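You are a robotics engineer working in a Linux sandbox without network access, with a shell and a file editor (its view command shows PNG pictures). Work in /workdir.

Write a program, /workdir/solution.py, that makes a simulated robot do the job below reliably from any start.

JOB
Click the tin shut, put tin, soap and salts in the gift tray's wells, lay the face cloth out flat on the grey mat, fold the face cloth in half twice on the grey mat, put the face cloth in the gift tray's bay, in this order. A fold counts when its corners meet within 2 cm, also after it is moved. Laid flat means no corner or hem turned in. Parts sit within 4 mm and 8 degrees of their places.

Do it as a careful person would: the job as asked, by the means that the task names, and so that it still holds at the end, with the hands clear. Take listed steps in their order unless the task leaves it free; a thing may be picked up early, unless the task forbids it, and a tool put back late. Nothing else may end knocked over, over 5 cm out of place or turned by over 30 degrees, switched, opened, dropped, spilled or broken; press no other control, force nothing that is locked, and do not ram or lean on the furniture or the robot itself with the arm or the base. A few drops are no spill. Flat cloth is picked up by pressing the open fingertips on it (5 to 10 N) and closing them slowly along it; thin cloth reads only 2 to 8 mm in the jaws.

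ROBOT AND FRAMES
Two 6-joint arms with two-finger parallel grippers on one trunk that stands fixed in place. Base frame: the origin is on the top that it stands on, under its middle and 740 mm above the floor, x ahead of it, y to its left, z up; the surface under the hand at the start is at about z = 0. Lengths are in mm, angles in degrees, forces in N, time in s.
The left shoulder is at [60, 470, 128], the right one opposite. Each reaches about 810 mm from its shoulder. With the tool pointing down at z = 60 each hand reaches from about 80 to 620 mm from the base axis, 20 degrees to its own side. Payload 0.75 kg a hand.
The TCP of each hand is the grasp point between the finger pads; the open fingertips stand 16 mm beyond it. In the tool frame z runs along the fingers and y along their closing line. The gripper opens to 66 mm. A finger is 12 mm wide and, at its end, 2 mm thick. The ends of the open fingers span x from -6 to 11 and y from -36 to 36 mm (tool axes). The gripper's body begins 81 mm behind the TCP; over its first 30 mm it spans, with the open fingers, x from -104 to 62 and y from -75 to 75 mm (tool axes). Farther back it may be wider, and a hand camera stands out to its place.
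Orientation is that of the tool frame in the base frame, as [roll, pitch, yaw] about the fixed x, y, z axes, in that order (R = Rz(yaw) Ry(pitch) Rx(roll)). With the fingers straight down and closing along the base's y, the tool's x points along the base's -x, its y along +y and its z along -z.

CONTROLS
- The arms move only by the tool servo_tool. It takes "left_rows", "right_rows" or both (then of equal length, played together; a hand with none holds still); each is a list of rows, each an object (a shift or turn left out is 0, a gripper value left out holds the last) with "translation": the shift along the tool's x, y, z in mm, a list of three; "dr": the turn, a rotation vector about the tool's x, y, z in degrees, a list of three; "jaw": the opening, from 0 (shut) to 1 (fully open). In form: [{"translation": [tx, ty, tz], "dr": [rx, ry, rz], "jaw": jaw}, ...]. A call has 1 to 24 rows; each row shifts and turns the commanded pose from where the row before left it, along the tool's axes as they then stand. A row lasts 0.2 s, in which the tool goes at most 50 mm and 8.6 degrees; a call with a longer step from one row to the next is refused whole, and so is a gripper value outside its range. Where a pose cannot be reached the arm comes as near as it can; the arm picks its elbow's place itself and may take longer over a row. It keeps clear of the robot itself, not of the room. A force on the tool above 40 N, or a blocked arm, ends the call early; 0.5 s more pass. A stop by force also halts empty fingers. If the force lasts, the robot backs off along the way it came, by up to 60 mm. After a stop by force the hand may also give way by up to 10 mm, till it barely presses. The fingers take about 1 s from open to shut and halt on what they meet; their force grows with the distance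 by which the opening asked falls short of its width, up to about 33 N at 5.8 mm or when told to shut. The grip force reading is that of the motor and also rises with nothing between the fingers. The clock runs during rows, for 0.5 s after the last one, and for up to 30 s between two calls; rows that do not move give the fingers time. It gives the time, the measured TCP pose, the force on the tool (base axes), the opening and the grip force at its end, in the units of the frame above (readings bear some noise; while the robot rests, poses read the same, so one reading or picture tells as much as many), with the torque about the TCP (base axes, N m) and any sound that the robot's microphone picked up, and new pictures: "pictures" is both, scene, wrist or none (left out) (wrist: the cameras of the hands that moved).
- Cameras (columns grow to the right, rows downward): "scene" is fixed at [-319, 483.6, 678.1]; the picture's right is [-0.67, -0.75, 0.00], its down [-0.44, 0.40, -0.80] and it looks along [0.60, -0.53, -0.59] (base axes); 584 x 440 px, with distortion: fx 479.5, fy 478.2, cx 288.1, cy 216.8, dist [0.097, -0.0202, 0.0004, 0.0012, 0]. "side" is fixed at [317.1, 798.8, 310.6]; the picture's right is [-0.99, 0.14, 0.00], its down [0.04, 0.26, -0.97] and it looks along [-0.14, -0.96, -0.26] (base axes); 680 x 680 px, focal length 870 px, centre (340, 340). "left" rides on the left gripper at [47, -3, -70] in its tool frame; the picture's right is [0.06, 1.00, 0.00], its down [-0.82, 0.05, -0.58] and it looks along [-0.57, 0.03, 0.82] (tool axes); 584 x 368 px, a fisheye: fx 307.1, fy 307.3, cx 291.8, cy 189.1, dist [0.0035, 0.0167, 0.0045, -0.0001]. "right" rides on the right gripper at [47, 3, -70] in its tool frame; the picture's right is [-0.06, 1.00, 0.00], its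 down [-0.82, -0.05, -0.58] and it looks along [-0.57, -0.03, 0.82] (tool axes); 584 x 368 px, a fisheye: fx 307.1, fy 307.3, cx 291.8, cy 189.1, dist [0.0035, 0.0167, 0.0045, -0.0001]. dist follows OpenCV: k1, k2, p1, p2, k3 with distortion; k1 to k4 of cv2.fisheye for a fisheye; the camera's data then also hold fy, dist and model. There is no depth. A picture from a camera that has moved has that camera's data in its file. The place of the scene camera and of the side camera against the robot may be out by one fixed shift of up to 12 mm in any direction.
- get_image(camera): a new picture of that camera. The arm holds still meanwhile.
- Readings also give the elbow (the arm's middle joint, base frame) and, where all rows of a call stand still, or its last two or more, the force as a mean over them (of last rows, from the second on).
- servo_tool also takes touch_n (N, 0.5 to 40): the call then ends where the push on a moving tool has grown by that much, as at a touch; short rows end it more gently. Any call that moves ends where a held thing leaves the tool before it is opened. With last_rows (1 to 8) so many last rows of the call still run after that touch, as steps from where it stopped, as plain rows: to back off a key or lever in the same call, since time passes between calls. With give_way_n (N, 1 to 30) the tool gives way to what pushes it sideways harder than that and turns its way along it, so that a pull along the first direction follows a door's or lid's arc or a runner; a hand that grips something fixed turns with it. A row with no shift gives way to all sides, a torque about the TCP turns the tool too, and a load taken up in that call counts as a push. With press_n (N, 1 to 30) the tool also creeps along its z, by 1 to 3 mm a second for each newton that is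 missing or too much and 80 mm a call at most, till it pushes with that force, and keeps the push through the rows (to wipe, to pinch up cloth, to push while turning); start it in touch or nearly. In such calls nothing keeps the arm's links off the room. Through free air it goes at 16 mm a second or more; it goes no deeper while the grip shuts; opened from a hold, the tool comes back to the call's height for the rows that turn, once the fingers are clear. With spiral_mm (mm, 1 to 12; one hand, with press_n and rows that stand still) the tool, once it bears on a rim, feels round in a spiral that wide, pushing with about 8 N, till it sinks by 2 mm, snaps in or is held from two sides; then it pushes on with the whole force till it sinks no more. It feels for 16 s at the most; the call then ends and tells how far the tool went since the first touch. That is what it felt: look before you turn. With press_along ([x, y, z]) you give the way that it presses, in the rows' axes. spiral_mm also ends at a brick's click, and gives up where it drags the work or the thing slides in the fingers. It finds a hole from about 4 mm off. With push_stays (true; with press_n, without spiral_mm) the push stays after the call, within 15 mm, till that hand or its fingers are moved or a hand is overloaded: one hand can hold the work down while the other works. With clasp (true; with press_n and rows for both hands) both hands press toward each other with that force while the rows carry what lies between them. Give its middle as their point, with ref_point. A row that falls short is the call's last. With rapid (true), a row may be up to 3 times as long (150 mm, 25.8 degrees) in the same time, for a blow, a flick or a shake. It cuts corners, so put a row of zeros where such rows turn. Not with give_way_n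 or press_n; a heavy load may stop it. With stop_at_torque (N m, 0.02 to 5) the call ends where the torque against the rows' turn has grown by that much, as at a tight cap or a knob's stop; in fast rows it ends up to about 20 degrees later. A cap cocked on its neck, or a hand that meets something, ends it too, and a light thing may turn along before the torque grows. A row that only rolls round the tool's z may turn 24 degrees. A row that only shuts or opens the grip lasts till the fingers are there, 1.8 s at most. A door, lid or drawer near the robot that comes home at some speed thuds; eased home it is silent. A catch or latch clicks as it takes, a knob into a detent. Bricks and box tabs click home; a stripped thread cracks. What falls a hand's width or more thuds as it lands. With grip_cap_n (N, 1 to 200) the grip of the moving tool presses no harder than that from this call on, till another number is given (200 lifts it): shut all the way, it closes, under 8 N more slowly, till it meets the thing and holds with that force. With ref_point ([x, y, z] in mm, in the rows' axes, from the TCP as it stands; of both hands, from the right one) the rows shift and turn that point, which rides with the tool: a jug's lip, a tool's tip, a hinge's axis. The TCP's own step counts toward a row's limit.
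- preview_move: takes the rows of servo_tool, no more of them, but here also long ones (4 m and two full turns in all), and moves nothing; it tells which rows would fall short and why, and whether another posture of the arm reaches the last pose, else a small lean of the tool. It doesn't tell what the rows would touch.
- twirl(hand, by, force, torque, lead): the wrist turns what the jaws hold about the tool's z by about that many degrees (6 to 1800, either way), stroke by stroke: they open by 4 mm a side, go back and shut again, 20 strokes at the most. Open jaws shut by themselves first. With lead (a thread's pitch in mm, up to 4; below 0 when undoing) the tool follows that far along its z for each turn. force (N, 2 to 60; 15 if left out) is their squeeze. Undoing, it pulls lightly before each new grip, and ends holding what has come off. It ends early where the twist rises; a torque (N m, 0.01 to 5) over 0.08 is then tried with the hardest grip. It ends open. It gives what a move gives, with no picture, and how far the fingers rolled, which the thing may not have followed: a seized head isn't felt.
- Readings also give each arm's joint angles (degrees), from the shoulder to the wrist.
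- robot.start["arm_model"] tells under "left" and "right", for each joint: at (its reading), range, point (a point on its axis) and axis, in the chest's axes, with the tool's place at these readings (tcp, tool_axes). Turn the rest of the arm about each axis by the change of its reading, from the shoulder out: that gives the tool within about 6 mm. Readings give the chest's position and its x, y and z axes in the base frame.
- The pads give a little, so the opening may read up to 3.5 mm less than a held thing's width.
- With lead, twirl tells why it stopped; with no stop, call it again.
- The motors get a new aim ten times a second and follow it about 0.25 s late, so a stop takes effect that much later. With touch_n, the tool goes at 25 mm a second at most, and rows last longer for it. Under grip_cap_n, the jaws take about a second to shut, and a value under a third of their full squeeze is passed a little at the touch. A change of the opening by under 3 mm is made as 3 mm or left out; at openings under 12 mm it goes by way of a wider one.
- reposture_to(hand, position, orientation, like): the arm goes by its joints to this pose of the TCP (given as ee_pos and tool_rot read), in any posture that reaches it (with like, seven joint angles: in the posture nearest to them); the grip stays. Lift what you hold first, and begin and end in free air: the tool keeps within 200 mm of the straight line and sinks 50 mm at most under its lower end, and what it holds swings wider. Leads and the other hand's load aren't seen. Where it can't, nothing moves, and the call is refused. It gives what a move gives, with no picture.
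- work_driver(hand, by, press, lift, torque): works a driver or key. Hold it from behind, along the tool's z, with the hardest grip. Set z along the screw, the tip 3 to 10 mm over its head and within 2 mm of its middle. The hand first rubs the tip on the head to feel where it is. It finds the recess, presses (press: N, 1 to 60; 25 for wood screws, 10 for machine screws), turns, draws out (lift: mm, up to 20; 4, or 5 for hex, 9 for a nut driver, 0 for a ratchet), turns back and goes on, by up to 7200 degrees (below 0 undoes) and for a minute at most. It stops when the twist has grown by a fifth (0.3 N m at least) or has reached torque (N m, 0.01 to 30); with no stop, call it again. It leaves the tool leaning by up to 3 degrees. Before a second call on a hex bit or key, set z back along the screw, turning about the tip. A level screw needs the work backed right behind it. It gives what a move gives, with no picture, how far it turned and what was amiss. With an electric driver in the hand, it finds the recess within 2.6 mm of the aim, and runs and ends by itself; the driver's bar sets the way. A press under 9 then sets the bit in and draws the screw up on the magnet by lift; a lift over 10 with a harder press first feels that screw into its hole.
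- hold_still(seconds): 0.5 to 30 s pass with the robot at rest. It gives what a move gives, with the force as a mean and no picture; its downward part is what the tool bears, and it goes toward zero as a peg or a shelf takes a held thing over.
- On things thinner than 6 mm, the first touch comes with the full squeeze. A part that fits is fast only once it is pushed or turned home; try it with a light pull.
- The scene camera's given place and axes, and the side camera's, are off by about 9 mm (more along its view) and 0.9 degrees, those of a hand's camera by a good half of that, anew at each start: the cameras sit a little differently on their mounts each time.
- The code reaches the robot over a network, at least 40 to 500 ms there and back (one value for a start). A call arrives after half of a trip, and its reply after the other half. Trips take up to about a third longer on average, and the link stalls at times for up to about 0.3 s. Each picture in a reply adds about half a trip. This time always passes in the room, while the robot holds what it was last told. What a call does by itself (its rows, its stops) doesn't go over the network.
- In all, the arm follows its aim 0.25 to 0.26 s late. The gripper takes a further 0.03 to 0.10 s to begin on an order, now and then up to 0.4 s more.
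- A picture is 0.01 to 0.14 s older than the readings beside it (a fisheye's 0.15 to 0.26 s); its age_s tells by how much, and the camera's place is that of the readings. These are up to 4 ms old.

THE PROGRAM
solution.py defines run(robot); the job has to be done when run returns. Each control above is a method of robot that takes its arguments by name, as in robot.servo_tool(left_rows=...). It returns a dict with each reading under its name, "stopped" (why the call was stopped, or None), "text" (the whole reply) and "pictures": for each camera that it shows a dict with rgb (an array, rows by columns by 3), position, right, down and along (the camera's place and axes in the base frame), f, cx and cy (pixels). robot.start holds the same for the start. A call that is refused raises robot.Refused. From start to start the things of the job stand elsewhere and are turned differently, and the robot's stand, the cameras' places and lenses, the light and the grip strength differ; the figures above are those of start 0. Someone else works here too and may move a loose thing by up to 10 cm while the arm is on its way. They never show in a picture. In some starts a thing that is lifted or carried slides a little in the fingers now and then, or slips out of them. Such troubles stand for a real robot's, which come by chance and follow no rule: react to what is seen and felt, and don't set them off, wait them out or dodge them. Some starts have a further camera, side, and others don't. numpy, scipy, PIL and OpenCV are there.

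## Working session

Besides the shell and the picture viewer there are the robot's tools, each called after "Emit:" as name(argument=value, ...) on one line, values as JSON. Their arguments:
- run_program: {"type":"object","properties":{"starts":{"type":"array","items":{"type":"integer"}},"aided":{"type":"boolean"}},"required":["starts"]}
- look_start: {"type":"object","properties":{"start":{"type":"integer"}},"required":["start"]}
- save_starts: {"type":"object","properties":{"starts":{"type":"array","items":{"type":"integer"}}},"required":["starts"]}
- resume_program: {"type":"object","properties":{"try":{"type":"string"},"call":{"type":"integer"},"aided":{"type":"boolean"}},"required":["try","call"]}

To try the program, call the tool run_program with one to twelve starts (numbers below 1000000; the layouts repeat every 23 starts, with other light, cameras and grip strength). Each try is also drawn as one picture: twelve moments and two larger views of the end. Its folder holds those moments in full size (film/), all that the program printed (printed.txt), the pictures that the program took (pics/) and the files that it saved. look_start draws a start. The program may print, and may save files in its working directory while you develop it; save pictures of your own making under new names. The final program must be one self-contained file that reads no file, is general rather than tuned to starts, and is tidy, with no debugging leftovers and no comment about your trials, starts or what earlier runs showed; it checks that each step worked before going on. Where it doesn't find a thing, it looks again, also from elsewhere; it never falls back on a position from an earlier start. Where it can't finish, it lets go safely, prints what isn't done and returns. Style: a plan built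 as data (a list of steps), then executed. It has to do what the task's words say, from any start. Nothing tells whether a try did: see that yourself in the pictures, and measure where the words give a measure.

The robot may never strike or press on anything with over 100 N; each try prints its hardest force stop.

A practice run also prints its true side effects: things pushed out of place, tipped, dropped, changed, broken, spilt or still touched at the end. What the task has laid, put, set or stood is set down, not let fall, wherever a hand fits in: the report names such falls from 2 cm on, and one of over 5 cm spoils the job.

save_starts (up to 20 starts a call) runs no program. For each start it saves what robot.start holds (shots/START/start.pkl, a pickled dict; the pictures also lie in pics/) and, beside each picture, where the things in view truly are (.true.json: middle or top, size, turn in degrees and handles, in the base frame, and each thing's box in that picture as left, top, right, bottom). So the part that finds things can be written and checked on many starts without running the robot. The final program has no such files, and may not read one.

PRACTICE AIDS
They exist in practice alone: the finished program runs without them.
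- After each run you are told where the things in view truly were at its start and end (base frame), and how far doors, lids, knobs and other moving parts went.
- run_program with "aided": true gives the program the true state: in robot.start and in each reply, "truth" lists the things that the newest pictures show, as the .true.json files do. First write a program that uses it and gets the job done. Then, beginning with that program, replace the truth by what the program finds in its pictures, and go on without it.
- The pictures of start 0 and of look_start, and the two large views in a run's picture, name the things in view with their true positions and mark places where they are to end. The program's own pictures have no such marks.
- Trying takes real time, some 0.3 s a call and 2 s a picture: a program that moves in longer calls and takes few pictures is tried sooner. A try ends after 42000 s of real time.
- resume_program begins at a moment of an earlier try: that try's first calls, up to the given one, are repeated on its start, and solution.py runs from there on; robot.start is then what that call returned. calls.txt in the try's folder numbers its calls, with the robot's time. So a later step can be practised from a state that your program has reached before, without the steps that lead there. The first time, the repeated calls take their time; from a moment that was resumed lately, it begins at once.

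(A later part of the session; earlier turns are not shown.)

```bash
cd /workdir && cat src/z_plan.py && cat src/h_hands.py && cat dev/e26.py && cat dev/final.sh dev/build.sh
```

```text
# ---------------------------------------------------------------- the plan

Step = namedtuple("Step", "name action mend", defaults=[None])
MOST_MENDS = 4


def plan(world):
    """The steps in their order. After a trouble, a step's `mend` tells which action to go on from."""
    packer = Packer(world)
    folder = Folder(world, packer)
    return [
        Step("find the gift tray and the grey mat", world.survey),
        Step("click the tin shut", packer.shut_tin),
        Step("put the tin in its well", partial(packer.fill_well, SHUT_TIN)),
        Step("put the soap in its well", partial(packer.fill_well, SOAP)),
        Step("put the salts in their well", partial(packer.fill_well, SALTS)),
        Step("make room on the mat", folder.make_room),
        Step("lay the face cloth out flat", folder.lay_flat),
        Step("fold the face cloth in half", folder.fold_once),
        Step("fold the face cloth in half again", folder.fold_twice),
        Step("put the face cloth in the bay", folder.pack),
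        Step("have the gift tray where it stood", folder.put_tray_back),
    ]


def clear_hands(world):
    """Set down whatever is held, let go, and take both hands up and away."""
    rig = world.rig
    for arm in world.arms:
        if arm.gap > 2 and arm.grip > 2:
            rig.go(arm, shifted(arm.goal, up=min(8 - arm.goal[2], 0)), touch_n=12)
            rig.stay([arm], 3, jaw=min(arm.gap + 30, FULL_GAP))
        if arm.goal[2] < 90:
            rig.go(arm, world.within_reach(arm, shifted(arm.goal, up=95 - arm.goal[2])), speed=100)
    for arm in world.arms[::-1]:
        world.travel(arm, world.rest_pose(arm))


def run(robot):
    world = World(Rig(robot))
    steps = plan(world)
    index = mends = 0
    while index < len(steps):
        step = steps[index]
        try:
            step.action()
            index += 1
        except (Trouble, robot.Refused) as trouble:
            print("! could not " + step.name + ":", trouble)
            clear_hands(world)
            if step.mend is None or mends == MOST_MENDS:
                print("! not done:", "; ".join(step.name for step in steps[index:]))
                return
    clear_hands(world)


# ---------------------------------------------------------------- cloth moves

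class Hem:
    """One hand's part in a fold. It takes the hem `inset` from a corner, one finger beyond the hem, and turns it
    over till that corner lies `bias` off the lying one. Both come with their neighbours along their hems."""

    DEPTH, GAP, DRAG, RISE, LEAN, OPEN = 46.0, 60.0, 25.0, 85.0, 45, 40.0
    CURL, EDGE, SKIM = {1: 19.5, 2: -3.0}, {1: 3.0, 2: 15.0}, 3.0

    def __init__(self, arm, corners, lying, inset, layers, bias=(0.0, 0.0), twist=0.0, length=CLOTH_SIDE):
        self.arm, self.inset, self.layers, self.bias, self.length = arm, inset, layers, bias, length
        self.corner, self.along = corners[0], unit(corners[1] - corners[0])
        self.lying, self.lying_along = lying[0], unit(lying[1] - lying[0])
        self.side = np.sign(across(self.along) @ (self.lying - self.corner))
        self.way = across(self.along) * self.side
        self.twist = twist + wrap(bearing(self.lying_along) - bearing(self.along))
        self.tilt = self.end_tilt = self.lean = 0.0
        self.taut = None

    def upright(self):
        point = self.corner + self.along * self.inset + self.way * (self.DEPTH - self.GAP / 2)
        yaw = bearing(self.along if self.layers == 1 else -self.along)
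        return stance(point, 0, self.arm.facing(point, yaw), self.along * self.tilt)

    def grip(self, height=0.0):
        """The pose for the pinch, leaning so that one finger meets the cloth as the other meets the mat."""
        back = -self.along * height * math.tan(math.radians(self.tilt))
        return swung(shifted(self.upright(), back, height), self.way * (2 + 2.5 * self.layers))

    def drawn(self, draw):
        return shifted(self.upright(), -self.way * draw, LAYER * self.layers + 6)

    def end(self):
        """Where to let go. The flap in the jaws is what the taut cloth lacks of its length, and it uncurls."""
        flap = self.length - (self.lying - self.taut[:2]) @ self.way + self.CURL[self.layers]
        along = heading(bearing(self.along) + self.twist)
        point = self.lying + self.bias + along * self.inset - across(along) * self.side * flap
        height = LAYER * (self.layers + 1) + self.OPEN / 2 * math.sin(math.radians(self.lean))
        return stance(point, height, self.taut[3] + self.twist, along * self.end_tilt)

    def arc(self, tenths):
        """Poses along the way over, on which the fingers come to lean so that the flap falls forward."""
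        end = self.end()
        return [swung(shifted(self.taut + (end - self.taut) * (1 - math.cos(angle)) / 2, up=self.RISE * math.sin(angle)),
                      -self.way * self.lean * np.clip(angle - math.pi / 2, 0, 1))
                for angle in np.multiply(tenths, math.pi / 10)]

    def release(self):
        """The poses by which the open fingers draw out from under the flap."""
        end = self.arc([10])[0]
        out = end - np.r_[50 * tool_frame(end)[:3, 2], 0, 0, 0]
        return [out, swung(shifted(out, up=30), self.way * self.lean)]

    def wipe(self):
        """The poses by which shut fingertips sweep over the flap, just above it, to push out what stands in a ridge."""
        along, end = heading(bearing(self.along) + self.twist), self.end()
        point = self.lying + self.bias + along * 25
        return [np.r_[point - across(along) * self.side * back, 2 * LAYER * self.layers + up, end[3:]]
                for back, up in ((85, 35), (85, self.SKIM + 5), (80, self.SKIM), (10, self.SKIM), (10, 40))]

    def trial(self, changes):
        other = copy.copy(self)
        vars(other).update(changes)
        return other

    def first_poses(self, draw):
        return [shifted(self.drawn(draw), up=35), self.drawn(draw), self.grip(), self.grip(60)]

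    def last_poses(self, draw):
        trial = self.trial({"taut": self.drawn(draw), "lying": self.lying - self.way * (draw + self.DRAG)})
        return trial.release() + trial.arc((10, 9, 8, 6, 4, 2)) + trial.wipe()[::3] * (self.layers > 1)


class Hands:
    """The ways of looking at, sliding, pinching and laying cloth."""

    VIEWS = ((470, 150, -20), (520, -150, -20), (520, 90, -20), (540, -90, -20), (540, 0, -20))

    def __init__(self, world):
        self.world, self.rig = world, world.rig
        self.left, self.right = world.arms

    def glance(self, arm, point, distance, twist, tilt, height):
        """The cloth in two pictures from one pose, the fingers open and shut, each filling in the other."""
        self.world.park(self.left if arm is self.right else self.right)
        camera = self.world.look(arm, point, distance, twist, tilt, 25)
        if camera is None:
            return None
        self.rig.stay([arm], 6, jaw=0, pictures="wrist")
        shut = self.world.camera(arm)
        darker = cv2.GaussianBlur(brightness(camera.rgb) - brightness(shut.rgb), (0, 0), 1.5) > 30
        hidden = ndimage.binary_dilation(ndimage.binary_opening(darker, iterations=2), iterations=4)
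        shut.rgb = np.where(hidden[..., None], camera.rgb, shut.rgb)
        return ClothView(shut, height)

    def view(self, arm, point, height=CLOTH_HEIGHT, scale=1.0):
        """The most complete view that can be had of the cloth near a point; None if it does not show."""
        best = None
        for distance, twist, tilt in self.VIEWS:
            view = self.glance(arm, point, distance * scale, twist, tilt, height)
            if view is None or view.area < 3000:
                if best is None and view is not None:
                    return None
                continue
            print("   view", view.middle, "area %.2f" % (view.area / CLOTH_SIDE ** 2), "open %.2f" % view.open.mean())  # DEBUG
            best = view if best is None or view.open.mean() > best.open.mean() else best
            if view.whole:
                break
            point = view.middle
        return best

    def fits(self, arm, pose):
        return self.world.headroom(pose) > 6 and self.world.can_stand(arm, pose, 20)

    def leaned(self, arm, pose, axis=None, most=45):
        """The pose with the least added lean that suits the arm, along `axis` if given; None if there is none."""
        ways = [heading(arm.outward(pose) + more) for more in (0, 45, -45, 90, -90, 135, -135, 180)]
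        for lean in range(0, most + 1, 3):
            for way in (ways if axis is None else [axis, -axis])[:None if lean else 1]:
                candidate = pose + np.r_[0, 0, 0, 0, way * lean]
                if self.fits(arm, candidate):
                    return candidate
        return None

    def reach(self, arm, pose, axis=None):
        found = self.leaned(arm, pose, axis)
        if found is None:
            print("! unreachable", arm.side, pose)  # DEBUG
            raise Trouble("the face cloth is out of the " + arm.side + " hand's reach")
        return found

    def come_down(self, poses, gap, height):
        """Bring the fingertips from above to `height` over their poses."""
        if len(poses) == 1:
            self.world.park(self.left if self.right in poses else self.right)
        return all(self.world.travel(arm, self.reach(arm, shifted(pose, up=60)), jaw=gap, rest=0)
                   for arm, pose in sorted(poses.items(), key=lambda item: item[0] is self.left)) and all(
            self.rig.move({arm: [shifted(pose, up=up)] for arm, pose in poses.items()}, speed=70, rest=0)
            for up in (height + 8, height))

    def rise(self, arms, jaw=None):
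        self.rig.move({arm: [self.leaned(arm, shifted(arm.goal, up=50)) if self.fits(arm, arm.goal)
                             else shifted(arm.goal, up=50)] for arm in arms}, speed=120, rest=0, jaw=jaw)

    def slide(self, strokes, force=4.0, height=9):
        """Press shut fingertips on the cloth and draw it along; `strokes` gives each arm's line of points."""
        for apart in (8, 16, 24, 32):
            paths = {}
            for arm, points in strokes.items():
                side = 1 if arm is self.right else -1
                poses = [stance(point, 0, 90 * side, (-6, apart * side)) if len(strokes) > 1
                         else stance(point, 0, arm.outward(np.mean(points, 0))) for point in points]
                paths[arm] = np.array([self.reach(arm, pose) for pose in poses])
            if len(paths) == 1 or min(room_between(*poses) for poses in zip(*paths.values())) > 15:
                break
        else:
            raise Trouble("the hands have no room side by side")
        if self.come_down({arm: path[0] for arm, path in paths.items()}, 0, height):
            run = np.r_[0, np.cumsum(np.max([norm(np.diff(path[:, :2], axis=0)) for path in paths.values()], 0) + 1)]
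            marks = np.r_[np.linspace(0, run[-1], int(np.clip(run[-1] / 18, 3, 16)) + 1)[1:], run[-1]]
            self.rig.play({arm: [None] * 7 + [shifted(np.array([np.interp(mark, run, values) for values in path.T]),
                                                      up=height) for mark in marks]
                           for arm, path in paths.items()}, press_n=force)
        self.rise(strokes)

    def pinch(self, grips, height, force, gap):
        """Press the open fingertips down from `height` over their poses and close them slowly."""
        down = np.mean([-tool_frame(pose)[2, :3] for pose in grips.values()], 0)
        if all(self.rig.move({arm: [shifted(pose, up=up)] for arm, pose in grips.items()}, speed=70, rest=0)
               for up in (height + 9, height)):
            for still in (7, 3, 3):
                if self.rig.stay(grips, still + 4, press_n=force, press_along=unit(down).tolist(),
                                 jaw={arm: min(arm.gap, gap) * np.r_[np.ones(still), 2 / 3, 1 / 3, 0] for arm in grips}):
                    break
        if not self.holds(grips):
            raise Trouble("the face cloth was not caught")

    def holds(self, arms):
        return all(2.5 < arm.gap < 30 and arm.grip > 2 for arm in arms)

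    def carry(self, paths, speed, **options):
        if not (self.rig.move(paths, speed=speed, **options) and self.holds(paths)):
            raise Trouble("the face cloth slipped from the fingers")

    def suit(self, hems, options, poses):
        """Give each hem one of the earliest options whose poses suit its arm and keep the hands apart."""
        fitting = []
        for hem in hems:
            trials = ((rank, option, poses(hem.trial(option))) for rank, option in enumerate(options))
            fitting.append(list(islice((trial for trial in trials if all(self.fits(hem.arm, pose) for pose in trial[2])), 6)))
        for choice in sorted(product(*fitting), key=lambda choice: sum(rank ** 2 for rank, _, _ in choice)):
            if len(hems) == 1 or min(map(room_between, choice[0][2], choice[1][2])) > 35:
                for hem, (_, option, _) in zip(hems, choice):
                    vars(hem).update(option)
                return True
        return False

    def lay_out_moves(self, hems, draw):
        """Tilt the hands as little, and lean them at the end as far, as may be; the draw, cut short if need be."""
        starts = [{"tilt": tilt} for tilt in sorted(range(-36, 37, 4), key=abs)]
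        ends = [{"lean": lean, "end_tilt": tilt}
                for lean in range(Hem.LEAN, -1, -5) for tilt in sorted(range(-24, 25, 4), key=abs)]
        for draw in np.r_[np.arange(draw, 10, -12), 10]:
            if (self.suit(hems, starts, lambda hem: hem.first_poses(draw))
                    and self.suit(hems, ends, lambda hem: hem.last_poses(draw))):
                return draw
        raise Trouble("there is no room to fold the face cloth")

    def close_view(self, arm, height):
        """The cloth in the newest picture, from close by; what is dark beyond and between the fingertips is shadow."""
        camera = self.world.camera(arm)
        tips = camera.pixels(carry(arm.true_tool(), TIP + np.outer([-1, 1], [0, arm.gap / 2, 0])))
        rows, columns = np.indices(camera.rgb.shape[:2])
        between = np.abs(columns - tips[:, 0].mean()) < np.ptp(tips[:, 0]) / 2 - 15
        return ClothView(camera, height, between | (rows < tips[:, 1].min() - 20))

    def sight_corner(self, hem, corner, legs):
        found = self.close_view(hem.arm, Hem.EDGE[hem.layers]).corner_near(corner, legs)
        print("!  corner", None if found is None else (found - corner).round(1))  # DEBUG
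        return found

    def turn_over(self, hems, draw):
        """Pinch the hems, draw the cloth taut, carry them over onto the lying corners and let the flaps fall."""
        rig, arms, thickness = self.rig, [hem.arm for hem in hems], LAYER * hems[0].layers
        draw = self.lay_out_moves(hems, draw)
        print("!  plan", round(draw), [(h.tilt, h.lean, h.end_tilt) for h in hems], uv(self, hems[0].way, hems[0].lying))  # DEBUG
        if self.left not in arms:
            self.world.park(self.left)
        for hem in hems[::-1]:
            self.world.travel(hem.arm, hem.grip(60), jaw=Hem.GAP, rest=0)
        rig.move({hem.arm: [hem.grip(45)] for hem in hems}, speed=70, rest=2, pictures="wrist")
        for hem in hems:
            hem.corner = self.sight_corner(hem, hem.corner, (hem.along * 90, hem.way * 60))
            if hem.corner is None:
                raise Trouble("the face cloth is not where it was")
        self.pinch({hem.arm: hem.grip() for hem in hems}, thickness + 3, 6, Hem.GAP)
        print("!  took", [arm.gap for arm in arms], [(hem.arm.pose() - hem.grip())[:3].round() for hem in hems], uv(self, hems[0].way, hems[0].lying))  # DEBUG
        for hem in hems:
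            hem.inset = (hem.arm.pose()[:2] - hem.corner) @ hem.along
        self.carry({hem.arm: [hem.drawn(3), hem.drawn(draw)] for hem in hems}, 70)
        for hem in hems:
            hem.taut = np.r_[hem.arm.pose()[:3], hem.arm.goal[3:]]
            hem.lying = hem.lying - hem.way * (draw + Hem.DRAG)
        print("!  taut", [hem.taut[:3].round(1) for hem in hems], uv(self, hems[0].way, hems[0].lying))  # DEBUG
        self.carry({hem.arm: hem.arc(range(1, 6)) for hem in hems}, 90, rest=2, pictures="wrist")
        for hem in hems:
            seen = self.sight_corner(hem, hem.lying, (hem.lying_along * 90, -hem.way * 70))
            hem.lying = hem.lying if seen is None else seen
        print("!  apex", ["%.1f" % (hem.length - (hem.lying - hem.taut[:2]) @ hem.way) for hem in hems], uv(self, hems[0].way, hems[0].lying))  # DEBUG
        self.carry({hem.arm: hem.arc(range(6, 10)) for hem in hems}, 80, rest=0)
        self.carry({hem.arm: hem.arc([10]) for hem in hems}, 60)
        print("!  down", [(arm.pose() - arm.goal)[:3].round() for arm in arms], uv(self, hems[0].way, hems[0].lying))  # DEBUG
        rig.stay(arms, 3, jaw=Hem.OPEN)
        print("!  open", uv(self, hems[0].way, hems[0].lying))  # DEBUG
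        rig.move({hem.arm: hem.release() for hem in hems}, speed=70, rest=2, pictures="wrist")
        print("!  done", uv(self, hems[0].way, hems[0].lying), tell(self, hems[0].way))  # DEBUG

    def wipe(self, hem):
        poses = hem.wipe()
        self.rig.go(hem.arm, *poses[:2], speed=80, jaw=0)
        self.rig.go(hem.arm, *poses[2:4], speed=50)
        self.rig.go(hem.arm, poses[4], speed=80, rest=4, jaw=FULL_GAP, pictures="wrist")
        print("!  wiped", uv(self, hem.way, hem.lying), tell(self, hem.way))  # DEBUG

def op(F,name,kind='d',inset=31,depth=52,swing=13,force=6,gap=66,hang=0,low=0,pin=0,endz=13):
    hands,arm,W=F.hands,F.left,F.world; rig=hands.rig
    sq=Sheet(F.view.outline); C=trueC(F); K=np.roll(sq.corners,2-int(norm(sq.corners-C[:,:2].mean(0)).argmin()),0)
    way=unit(K[2]-K[3]+K[1]-K[0]); i,j,k={'d':(2,3,1),'b':(2,1,3),'f':(1,0,2)}[kind]; nl=K[i]; legs=unit(K[[j,k]]-nl)
    along=legs[0]; inward=across(along)*np.sign(across(along)@legs[1]); g=nl+along*inset+inward*(depth-gap/2); grip=None
    for tilt,flip in product(sorted(range(-28,29,4),key=abs),(0,180)):
        p=swung(stance(g,0,arm.facing(g,bearing(along)+flip),along*tilt),inward*swing)
        if grip is None and hands.fits(arm,p) and hands.fits(arm,shifted(p,up=60)): grip=p
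    if grip is None: raise Trouble('no grip')
    W.park(F.right); W.travel(arm,shifted(grip,up=60),jaw=gap,rest=2,pictures='wrist')
    seen=hands.close_view(arm,2.5*LAYER).corner_near(nl,legs*70); mid=sq.middle-grip[:2]-inward*15
    print('!  op',name,grip.round(),None if seen is None else (seen-nl).round(1),tell(F,way))
    if seen is not None: grip=shifted(grip,seen-nl)
    d=inward if inset>50 else unit(legs.sum(0)); k=(100 if inset>50 else 146)/165
    if pin:
        for up in (23,14): rig.go(arm,shifted(grip,up=up),speed=70,rest=0)
        rig.play({arm:[None]*7+[shifted(grip,inward*pin*s,14) for s in (.2,.4,.6,.8,1,1)]},press_n=force,press_along=unit(-tool_frame(grip)[2,:3]).tolist(),jaw=gap*np.r_[np.ones(7),.8,.6,.4,.2,0,0])
        if not hands.holds([arm]): raise Trouble('not caught')
    else: hands.pinch({arm:grip},14,force,gap)
    rig.robot.get_image(camera='left'); print('!  took',arm.gap,(arm.pose()-grip)[:3].round(),tell(F,way))
    goal=np.array([228 if kind!='f' else 215,min(-105,F.tray_edge()-95)]); end=shifted(grip,goal-mid-grip[:2],endz)
    if low:
        here=np.r_[arm.pose()[:2],grip[2:]]; back=shifted(here,-d*25)
        path=[hands.reach(arm,p) for p in (shifted(here,up=25),shifted(here,up=low),shifted(back,up=low),shifted(back,up=endz))]; hands.carry({arm:path},70)
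    else:
        up=[hands.reach(arm,shifted(grip,d*r*k,z*k)) for r,z in ((3,45),(25,110),(70,180),(90,240))]
        path=[hands.reach(arm,swung(shifted(end,d*r*k,z*k),-inward*hang*s)) for r,z,s in ((150,230,1),(150,165,1),(135,130,1),(90,85,0.7),(45,40,0.35),(16,10,0.2),(0,0,0.15))]
        hands.carry({arm:up+path},90)
    print('!  laid',arm.gap,tell(F,way))
    rig.stay([arm],5,jaw=gap); hands.rise([arm]); rig.robot.get_image(camera='left'); r=tell(F,way); print('!  free',r)
    F.find(np.array(corners_now(rig)['centre'][:2],float),3*LAYER,0.65)
    return r.startswith('<4') and int(r[3:].split()[0])<45
OPS=[('base',{}),('low',dict(low=40)),('swing22',dict(swing=22)),('force12',dict(force=12)),('pin',dict(pin=26)),('force3',dict(force=3)),('far',dict(kind='f',inset=60,depth=52,hang=0)),('inset42',dict(inset=42)),('inset21',dict(inset=21))]
def run(robot):
    W=World(Rig(robot)); steps=plan(W); n=variant(); F=steps[6].action.__self__; print('! V',n)
    try:
        for k in (0,5,6,7,8):
            if k>6: snap(F,str(k))
            steps[k].action()
        snap(F,'9')
        for m in range(5):
            name,v=OPS[(n+m*2)%len(OPS)]
            if not op(F,name,**v): break
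    except Trouble as e: print('! trouble',e)
    clear_hands(W)
ECHO=0
#!/bin/bash
# the self-contained program: no DEBUG lines, no wrapper
cd /workdir
cat src/[a-z]_*.py | grep -v '# DEBUG$' | sed 's/print("! /print("/' > solution.py
python3 -c "import ast;ast.parse(open('solution.py').read())" && wc -l solution.py && grep -n 'print(' solution.py
#!/bin/bash
# usage: build.sh [experiment file]   (with logging wrapper)
cd /workdir
if [ -n "$1" ]; then cat src/[a-y]_*.py dev/cals.py "$@" dev/logwrap.py > solution.py; else cat src/[a-z]_*.py dev/logwrap.py > solution.py; fi
python3 -c "import ast;ast.parse(open('solution.py').read())"
```

```bash
cd /workdir && cat src/a_base.py src/b_rig.py
```

```text
"""Pack the gift tray: shut the tin, fill the wells, then lay out, fold and pack the face cloth.

Both arms are first calibrated on the tray and the mat, as their own cameras see them. The left hand
handles the small parts. The cloth is rubbed flat, folded by turning its hems over, and carried by its
four corners.
"""

import copy
import math
from collections import namedtuple
from functools import partial
from itertools import islice, product

import cv2
import numpy as np
from scipy import ndimage
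from scipy.optimize import least_squares
from scipy.spatial.transform import Rotation


class Trouble(Exception):
    """A step that could not be done."""


# ---------------------------------------------------------------- geometry

def turn(vector):
    """Rotation matrix of a rotation vector in degrees."""
    return cv2.Rodrigues(np.radians(np.asarray(vector, float)))[0]


def turn_of(matrix):
    return np.degrees(Rotation.from_matrix(matrix).as_rotvec())


def frame(position, rotation=None):
    matrix = np.eye(4)
    matrix[:3, 3] = position
    if rotation is not None:
        matrix[:3, :3] = rotation
    return matrix


def flat_frame(x, y, yaw, z=0.0):
    return frame([x, y, z], turn([0, 0, yaw]))


def nudge(step):
    """The frame of a shift and a rotation vector, six numbers."""
    return frame(step[:3], turn(step[3:]))


def inverse(matrix):
    return frame(-matrix[:3, :3].T @ matrix[:3, 3], matrix[:3, :3].T)


def carry(matrix, points):
    return np.asarray(points, float) @ matrix[:3, :3].T + matrix[:3, 3]


def raised(points, z):
    points = np.asarray(points, float)[..., :2]
    return np.concatenate([points, np.full(points.shape[:-1] + (1,), float(z))], -1)


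def norm(vector):
    return np.linalg.norm(vector, axis=-1)


def unit(vector):
    vector = np.asarray(vector, float)
    return vector / (norm(vector)[..., None] + 1e-12)


def bearing(vector):
    return math.degrees(math.atan2(vector[1], vector[0]))


def heading(angle):
    return np.array([math.cos(math.radians(angle)), math.sin(math.radians(angle))])


def across(vector):
    """The vector turned left by a right angle."""
    vector = np.asarray(vector, float)
    return np.stack([-vector[..., 1], vector[..., 0]], -1)


def wrap(angle, period=360.0):
    return (angle + period / 2) % period - period / 2


def distance_to_leg(point, start, end):
    way = end - start
    return norm(start + way * np.clip((point - start) @ way / (way @ way + 1e-9), 0, 1) - point)


def outside_box(points, centre, size):
    """How far points lie outside a box; below 0 inside it."""
    return (np.abs(points[..., :2] - np.asarray(centre)) - np.asarray(size) / 2).max(-1)


# ---------------------------------------------------------------- cameras

class Camera:
    """A picture with its lens; `place` takes camera axes to the base frame."""

    def __init__(self, picture):
        axes = np.array([picture["right"], picture["down"], picture["along"]], float).T
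        self.rgb = np.asarray(picture["rgb"])
        self.place = frame(picture["position"], Rotation.from_matrix(axes).as_matrix())
        self.focal = np.array([picture["f"], picture.get("fy", picture["f"])], float)
        self.centre = np.array([picture["cx"], picture["cy"]], float)
        self.dist = np.array(picture.get("dist", np.zeros(5)), float)
        self.fisheye = picture.get("model") == "fisheye"

    def _stretch(self, angle):
        k, square = self.dist, angle * angle
        return 1 + square * (k[0] + square * (k[1] + square * (k[2] + square * k[3])))

    def project(self, local):
        """Pixels of points given in camera axes."""
        if self.fisheye:
            radius = np.hypot(local[..., 0], local[..., 1]) + 1e-9
            angle = np.arctan2(radius, local[..., 2])
            flat = local[..., :2] * (angle * self._stretch(angle) / radius)[..., None]
        else:
            k, depth = self.dist, np.maximum(local[..., 2], 1e-3)
            x, y = local[..., 0] / depth, local[..., 1] / depth
            square = np.minimum(x * x + y * y, 2.0)
            gain = 1 + square * (k[0] + square * (k[1] + square * k[4]))
            flat = np.stack([x * gain + 2 * k[2] * x * y + k[3] * (square + 2 * x * x),
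                             y * gain + k[2] * (square + 2 * y * y) + 2 * k[3] * x * y], -1)
        return flat * self.focal + self.centre

    def pixels(self, points):
        return self.project(carry(inverse(self.place), points))

    def rays(self, pixels):
        """Unit rays of pixels, in camera axes."""
        pixels = np.asarray(pixels, float)
        flat = (pixels - self.centre) / self.focal
        if self.fisheye:
            radius = norm(flat) + 1e-9
            angle = radius
            for _ in range(8):
                angle = radius / self._stretch(angle)
            return np.concatenate([flat * (np.sin(angle) / radius)[..., None], np.cos(angle)[..., None]], -1)
        rays = raised(flat, 1)
        for _ in range(6):
            rays[..., :2] += (pixels - self.project(rays)) / self.focal
        return unit(rays)

    def on_plane(self, pixels, z):
        """Where the pixels' rays meet the level plane at height z."""
        rays = self.rays(pixels) @ self.place[:3, :3].T
        return self.place[:3, 3] + rays * ((z - self.place[2, 3]) / np.minimum(rays[..., 2], -1e-3))[..., None]


# ---------------------------------------------------------------- arms

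DOWN = np.diag([-1.0, 1.0, -1.0])
TIP = np.array([3.5, 0.0, 15.5])
FULL_GAP = 66.0
JOINTS = [0, 1, 3, 4, 5, 6]
JOINT_LAG = np.array([0.1, 0.52, 0.35, 0.07, 0.1, 0.06])


def stance(point, z, yaw, lean=(0.0, 0.0)):
    """A hand's pose: the point between the fingertips, the way its camera faces, and
    the level vector (degrees) by which the fingers point away from straight down."""
    return np.array([point[0], point[1], z, yaw, lean[0], lean[1]], float)


def tool_frame(pose):
    rotation = turn([pose[5], -pose[4], 0]) @ turn([0, 0, pose[3]]) @ DOWN
    return frame(pose[:3] - rotation @ TIP, rotation)


def stance_of(tool, near):
    """The pose of a tool frame, with the equivalent of its yaw that is nearest to `near`."""
    fingers = tool[:3, 2]
    lean = unit(fingers[:2]) * math.degrees(math.atan2(norm(fingers[:2]), -fingers[2]))
    upright = turn([lean[1], -lean[0], 0]).T @ tool[:3, :3]
    tip = carry(tool, TIP)
    return stance(tip, tip[2], near + wrap(bearing(-upright[:, 0]) - near), lean)


def swung(pose, lean):
    """The pose with the fingers swung about their tips by a further lean."""
    rotation = turn([lean[1], -lean[0], 0]) @ tool_frame(pose)[:3, :3]
    return stance_of(frame(pose[:3] - rotation @ TIP, rotation), pose[3])


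def shifted(pose, shift=(0.0, 0.0), up=0.0):
    return pose + np.array([shift[0], shift[1], up, 0, 0, 0])


class Arm:
    """One arm's kinematics, its readings and the joint offsets found by calibration."""

    def __init__(self, side, start):
        model = start["arm_model"][side]
        chest = frame(start["chest position"], np.array(start["chest axes"], float).T)
        self.side = side
        self.zero = np.array(model["at"], float)[JOINTS]
        self.limits = np.array(model["range"], float)[JOINTS]
        self.points = carry(chest, np.array(model["point"])[JOINTS])
        self.axes = unit(np.array(model["axis"], float)[JOINTS]) @ chest[:3, :3].T
        self.home = chest @ frame(model["tcp"], Rotation.from_matrix(np.array(model["tool_axes"]).T).as_matrix())
        self.base = self.points[0, :2]
        self.span = norm(self.points[2] - self.points[1]) + norm(self.points[4] - self.points[2])
        self.hand_length = norm(self.home[:3, 3] - self.points[4])
        self.offsets = np.zeros(6)
        self.update(start)
        self.given_mount = inverse(self.read) @ Camera(start["pictures"][side]).place
        self.mount = self.given_mount
        self.goal = self.pose()
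        self.aimed, self.drift = self.joints, np.zeros(6)

    def update(self, reply):
        side = self.side
        rotation = Rotation.from_euler("xyz", reply[side + "_tool_rot"], degrees=True).as_matrix()
        self.read = frame(reply[side + "_ee_pos"], rotation)
        self.joints = np.array(reply[side + "_joint angles"], float)[JOINTS]
        self.force = np.array(reply[side + "_ft_force"], float)
        self.gap = float(reply[side + "_finger_gap"])
        self.grip = float(reply[side + "_grasp_force"])

    def chain(self, joints):
        """The tool's frame and each joint's axis and point at these joint angles."""
        moved, axes, points = np.eye(4), [], []
        for axis, point, angle in zip(self.axes, self.points, joints - self.zero):
            axes.append(moved[:3, :3] @ axis)
            points.append(carry(moved, point))
            rotation = turn(axis * angle)
            moved = moved @ frame(point - rotation @ point, rotation)
        return moved @ self.home, np.array(axes), np.array(points)

    def tool(self, joints):
        return self.chain(joints)[0]

    def solve(self, target, joints):
        """Joint angles for a tool frame, starting from `joints`, and the miss in mm."""
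        for _ in range(40):
            now, axes, points = self.chain(joints)
            miss = np.r_[target[:3, 3] - now[:3, 3], 200 * np.radians(turn_of(target[:3, :3] @ now[:3, :3].T))]
            if norm(miss) < 0.02:
                break
            slope = np.r_[np.cross(axes, now[:3, 3] - points).T, 200 * axes.T]
            step = np.degrees(np.linalg.solve(slope.T @ slope + 25 * np.eye(6), slope.T @ miss))
            joints = np.clip(joints + step * min(1.0, 20 / np.abs(step).max()), *self.limits.T)
        return joints, norm(miss)

    def correction(self, joints, offsets=None):
        """Takes a frame on the hand from where it is read to where it truly is."""
        offsets = self.offsets if offsets is None else offsets
        return self.tool(joints + offsets) @ inverse(self.tool(joints))

    def true_tool(self):
        return self.correction(self.joints) @ self.read

    def outward(self, point):
        """Bearing of a point from the arm's base."""
        return bearing(np.asarray(point[:2]) - self.base)

    def facing(self, point, yaw, period=360.0):
        """The equivalent of `yaw` that turns the wrist least at that point."""
        ahead = self.outward(point)
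        return ahead + wrap(yaw - ahead, period)

    def pose(self):
        tool = self.true_tool()
        return stance_of(tool, self.outward(carry(tool, TIP)))

    def posture(self, pose):
        """Joint angles for a pose, elbow up and wrist unflipped, and the miss in mm."""
        joints = self.zero.copy()
        swing = self.outward(pose) - self.outward(self.home[:3, 3])
        joints[0] += swing * self.axes[0, 2]
        joints[5] += (pose[3] - swing - bearing(-self.home[:3, 0])) * self.axes[5, 2]
        return self.solve(tool_frame(pose), np.clip(joints, *self.limits.T))

    def reaches(self, pose):
        """Whether the pose is within reach, with room at the joints' ends."""
        wrist = carry(tool_frame(pose), [0, 0, -self.hand_length])
        if norm(wrist - self.points[1]) > self.span - 12 or abs(pose[3] - self.outward(pose)) > 175:
            return False
        joints, miss = self.posture(pose)
        room = np.minimum(joints - self.limits[:, 0], self.limits[:, 1] - joints)
        return bool(miss < 0.5 and room.min() > 6 and joints[4] > 12)


# ---------------------------------------------------------------- motion

class Rig:
    """Both arms, moved along paths of true poses."""

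    def __init__(self, robot):
        self.robot = robot
        self.left, self.right = Arm("left", robot.start), Arm("right", robot.start)
        self.reply = robot.start
        self.snaps = 0

    def call(self, name, **arguments):
        self.reply = getattr(self.robot, name)(**arguments)
        for arm in (self.left, self.right):
            arm.update(self.reply)
        self.snaps += any("snap" in line or "click" in line
                          for line in self.reply["text"].splitlines() if line.startswith("heard"))
        return self.reply

    def move(self, paths, speed=160.0, rest=1, jaw=None, **options):
        """Play `paths` (arm: list of poses, of equal length) together; True if not stopped."""
        tracks = {arm: [] for arm in paths}
        last = {arm: arm.goal for arm in paths}
        for poses in zip(*paths.values()):
            steps = [pose - last[arm] for arm, pose in zip(paths, poses)]
            count = max(1, *(math.ceil(max(norm(step[:3]) / (0.2 * speed), norm(step[3:]) / 7.0) - 1e-6)
                             for step in steps))
            for arm, step in zip(paths, steps):
                tracks[arm] += [last[arm] + step * (k + 1) / count for k in range(count)]
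                last[arm] = tracks[arm][-1]
        return self.play({arm: track + track[-1:] * rest for arm, track in tracks.items()}, jaw, **options)

    def go(self, arm, *poses, **options):
        return self.move({arm: poses}, **options)

    def lower(self, arm, pose, heights, **options):
        """Come down on a pose by steps; each step mends what the joints' friction left of the last."""
        return all(self.go(arm, shifted(pose, up=height), speed=60, **options) for height in heights)

    def stay(self, arms, count=1, jaw=None, **options):
        """Rows that stand still: to work the jaws, to press, or for a picture."""
        return self.play({arm: [None] * count for arm in arms}, jaw, **options)

    def play(self, tracks, jaw=None, pictures=None, **options):
        length = len(next(iter(tracks.values())))
        for first in range(0, length, 24):
            arguments = dict(options)
            if pictures and first + 24 >= length:
                arguments["pictures"] = pictures
            for arm, track in tracks.items():
                gaps = jaw.get(arm) if isinstance(jaw, dict) else jaw
                gaps = list(gaps) if np.ndim(gaps) else [gaps]
                gaps = (gaps + gaps[-1:] * length)[first:first + 24]
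                arguments[arm.side + "_rows"] = self.rows(arm, track[first:first + 24], gaps)
            reply = self.call("servo_tool", **arguments)
            stopped = reply["stopped"] or ("out of reach" in reply["text"]
                                           and any(norm((arm.pose() - arm.goal)[:3]) > 15 for arm in tracks))
            if stopped or "press_n" in options:
                for arm in tracks:
                    arm.goal = arm.pose()
            if stopped:
                return False
        return True

    @staticmethod
    def rows(arm, track, gaps):
        """Rows that take the arm through true poses (None stands still), leading each joint by its lag."""
        joints, _ = arm.solve(arm.read, arm.joints)
        joints = joints - 0.4 * np.clip(joints - arm.aimed, -0.2, 0.2)
        rows, command = [], arm.tool(joints + arm.drift * JOINT_LAG)
        for pose, gap in zip(track, gaps):
            shift = spin = np.zeros(3)
            if pose is not None:
                wanted = arm.solve(tool_frame(pose), joints + arm.offsets)[0] - arm.offsets
                arm.drift = np.clip(arm.drift + (wanted - joints) / 0.12, -1, 1)
                joints, arm.aimed, arm.goal = wanted, wanted, pose
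                step = inverse(command) @ arm.tool(joints + arm.drift * JOINT_LAG)
                shift, spin = (part * min(1.0, most / (norm(part) + 1e-9))
                               for part, most in ((step[:3, 3], 49.5), (turn_of(step[:3, :3]), 8.5)))
                command = command @ nudge(np.r_[shift, spin])
            rows.append({"translation": shift.tolist(), "dr": spin.tolist()})
            if gap is not None:
                rows[-1]["jaw"] = float(np.clip(gap / FULL_GAP, 0, 1))
        return rows
```

```bash
cd /workdir && cat dev/t49.py dev/t51.py dev/tell.py; python3 dev/t49.py 50 51 2>&1 | cut -c1-200 | tail -40
```

```text
import sys,re,glob,numpy as np
exec(open('/workdir/dev/t48.py').read().split('import os')[0])
print('start | mat al | mat ac | took gap z | hang z | laid gap z | d_al | d_ac')
for run in sys.argv[1:]:
  for d in sorted(glob.glob('/workdir/runs/%03d_*'%int(run)),key=lambda d:int(d.split('start')[1])):
    T=[l[1:].strip() for l in open(d+'/trace.txt') if l.startswith('!')]; g=lambda t:[l for l in T if l.startswith(t)]
    try:
        st=g('stack')[-1]; Q=q(st); Q[:,:2]-=Q[:,:2].mean(0); tk=four(g('took')[-1])[1]; h=four(g('hang')[-1])[1]; la=four(g('laid')[-1])[1]; m,fr=four((g('free') or g('bay'))[-1])
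    except Exception as e: continue
    D=np.linalg.norm(Q[:,None,:2]-Q[None,:,:2],axis=-1).max()
    print('%3s %s %2.0f>%2d|%s|%s|%4s%s|%s|%4s%s|%s|%s'%(d.split('start')[1],st.split(']')[0][7:].split()[3:4],D,m,f(Q[:,0]),f(Q[:,1]),g('took')[-1].split()[1],f(tk[:,2]),f(h[:,2]-h[:,2].min()),g('laid')[-1].split()[1],f(la[:,2]),f(fr[:,0]-Q[:,0]),f(fr[:,1]-Q[:,1])))
import sys,re,glob,numpy as np
exec(open('/workdir/dev/t48.py').read().split('import os')[0])
R=[]
for run in sys.argv[1:]:
  for d in sorted(glob.glob('/workdir/runs/%03d_*'%int(run)),key=lambda d:int(d.split('start')[1])):
    T=[l[1:].strip() for l in open(d+'/trace.txt') if l.startswith('!')]; m=0
    for i,l in enumerate(T):
        if l.startswith('op '):
            m+=1; name=l.split()[1]
            try: a,tk,la,b=(four(x) for x in T[i:i+4]); D=b[1]-a[1]
            except Exception: R.append((name,99,'%-8s %3s/%d %s'%(name,d.split('start')[1],m,[x[:40] for x in T[i+1:i+4]]))); continue
            ch=np.linalg.norm(D[:,None,:2]-D[None,:,:2],axis=-1).max()
            R.append((name,ch,'%-8s %3s/%d %2d>%2d ch%3.0f |ac%s|%4s%s%s|dal%s|dac%s|z%s'%(name,d.split('start')[1],m,a[0],b[0],ch,f(a[1][:,1]),T[i+1].split()[1],re.search(r'\[.*?\]',T[i+1])[0].replace('.',''),f(tk[1][:,2]),f(D[:,0]),f(D[:,1]),f(b[1][:,2]))))
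for r in sorted(R,key=lambda r:r[0]): print(r[2])
for n in sorted({r[0] for r in R}): c=[r[1] for r in R if r[0]==n]; print(n,len(c),'median %.0f'%np.median(c),np.sort(c).round())

def corners_now(rig,cam='side'):
    r=rig.robot
    o=r.get_image(camera=cam if cam in r.start['pictures'] else 'scene'); t=truth(o,'face cloth')
    if t is None: t=truth(r.get_image(camera='scene'),'face cloth')
    return t
def tell(F,way=None):
    t=corners_now(F.world.rig)
    if t is None: return 'unseen'
    C=np.array(t['own_corners']); print('   cloth',C.astype(int).tolist(),t['lies_open'],t['top_z'])
    D=norm(C[:,None,:2]-C[None,:,:2]); o=t['lies_open']
    if D.max()<120:
        a=np.array([0,1.]) if way is None else way; Q=(C[:,:2]-C[:,:2].mean(0))@np.array([a,-across(a)]).T
        return '<4:%.0f al%s ac%s z%s top%.0f>'%(D.max(),Q[:,0].round().astype(int),Q[:,1].round().astype(int),C[:,2].astype(int),t['top_z'])
    if max(D[1,2],D[0,3])<60: return '<2: %s %s>'%((C[2]-C[1]).astype(int),(C[3]-C[0]).astype(int))
    return '<%.2f %s>'%(o,norm(C-np.roll(C,-1,0)).round().astype(int))
start | mat al | mat ac | took gap z | hang z | laid gap z | d_al | d_ac
 69 ['0.'] 17>22| -9   5   2   1| -4  -4   9  -2|14.3 40  41  16  11| 32  25   7   0|12.5 52  56  31  17| -2   1   3  -0| -2   1  -0   2
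 72 ['-1.'] 13>20| -6   3   4  -1| -2  -4   7  -2|13.3 48  27  19  14| 36  14   9   0|10.4 61  42  34  20|  0   6   4 -10| -4   1  -1   4
 77 ['2.'] 19>24|-11   1   5   4| -4  -5   7   1|14.9 41  35  28  15| 34  17  15   0|12.5 54  42  39  28| -2   2  -0   1| -5   2   1   3
 79 ['1.'] 17>26| -5  11  -5  -1| -5  -5   2   7| 9.9 39  32  15   3| 36  28  13   0| 8.1 47  48  27  16| -5   4   2  -1| -5  -1   2   4
 80 ['1.'] 29>37|-16   5   5   6|-10  -2  10   0|12.2 43  25  20  15| 33   9   9   0|10.8 56  38  31  25| -6   1   2   3| -2   2   0   0
 82 ['-90.'] 16>16|-10   2   5   3|  2  -4   6  -4| 9.9 48  47  33  23| 25  22   5   0| 9.0 61  61  45  36|  5  -1  -1  -2|  2  -6  -6   8
 83 ['-91.'] 32>24|-14   2  10   2| 16  -2  -2 -12|11.2 30  43  35  14| 17  23  15   0|10.3 44  57  48  28|  2   0   2  -6|-10  -2   4   6
 85 ['-89.'] 23>18|-16   6   6   4| -3  -4   6   1|11.9 48  37  29  18| 34  16   8   0|10.5 62  51  41  28|  6   0  -0  -8| -3  -3   0   6
 87 ['-91.'] 15>18| -8   6   4  -1|  2  -2   4  -3|13.6 49  27  18  14| 35   6   2   0|12.7 63  40  30  24|  1   0   0  -1| -7  -5  -2  13
 74 ['-88.'] 24>22|-12  -3  11   3|  5  -2   0  -3|13.7 47  37  19  13| 36  24   1   0|12.6 61  50  30  26|  2  -0   1  -2|  0   0   0   0
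 75 ['-94.'] 11>19| -3  -2   6  -2|  1   1   3  -4|10.0 52  44  29  19| 35  25   9   0| 8.8 66  57  43  31| -4   2  -2   5| -7  -6  -3  15
 88 ['-92.'] 23>23|  0  -1   8  -7|  1  -3   9  -8|15.2 47  31  28  17| 23  10   6   0|12.8 60  43  40  30|  4   2  -1  -5| -0  -0  -1   3
 93 ['-90.'] 28>25|  2   6   6 -14|  5  -1   8 -11| 9.6 37  34  20  22| 18  12   0  11| 8.4 48  46  30  34|  4   0  -2  -2|  1  -5  -2   6
 94 ['-89.'] 30>25| -9  15  -8   1| -8  10  -8   7|11.4 43  25  11  39| 31   6   0  24|10.1 57  36  23  51|  1  -3   1   3| -1  -4   3   1
 99 ['-89.'] 27>17| -4   8   2  -6|  7   8  -1 -15| 8.8 34  31  29  24|  9   2   1   0| 8.5 47  43  42  37|  2  -0  -2  -2|  1  -6  -3   9
101 ['-87.'] 33>40|  1   2   6  -8| 13   5   0 -19| 9.2 25  26  23  27|  8   6   0  14| 8.5 36  34  32  37|  2   1  -1  -4|  4  -1  -1  -1
104 ['-90.'] 18>20| -8  -1   8   1| -1  -4   7  -2|10.7 51  26  29  15| 32   8   7   0| 9.0 63  39  42  23|  3   0  -3   0| -1  -5  -6  13
106 ['-91.'] 16>25| -6   5   5  -5|  4  -1   5  -7|14.3 50  27  15  14| 36  10   0   5| 9.2 67  47  35  31|  4  -0   1  -3|-10  -7  -4  20
107 ['-91.'] 25>23|  2   7   5 -14|  9   1   1 -10|11.3 36  37  30  18| 12   9   2   0| 9.3 49  48  40  31|  2  -2  -3   2|  0  -2  -2   2
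109 ['81.'] 19>14|  5  -0 -10   6|  1   4  -8   3| 9.9 43  31   9  49| 23  13   0  30| 9.1 59  46  24  64| -2   1   2  -2| -5  -2  12  -5
```

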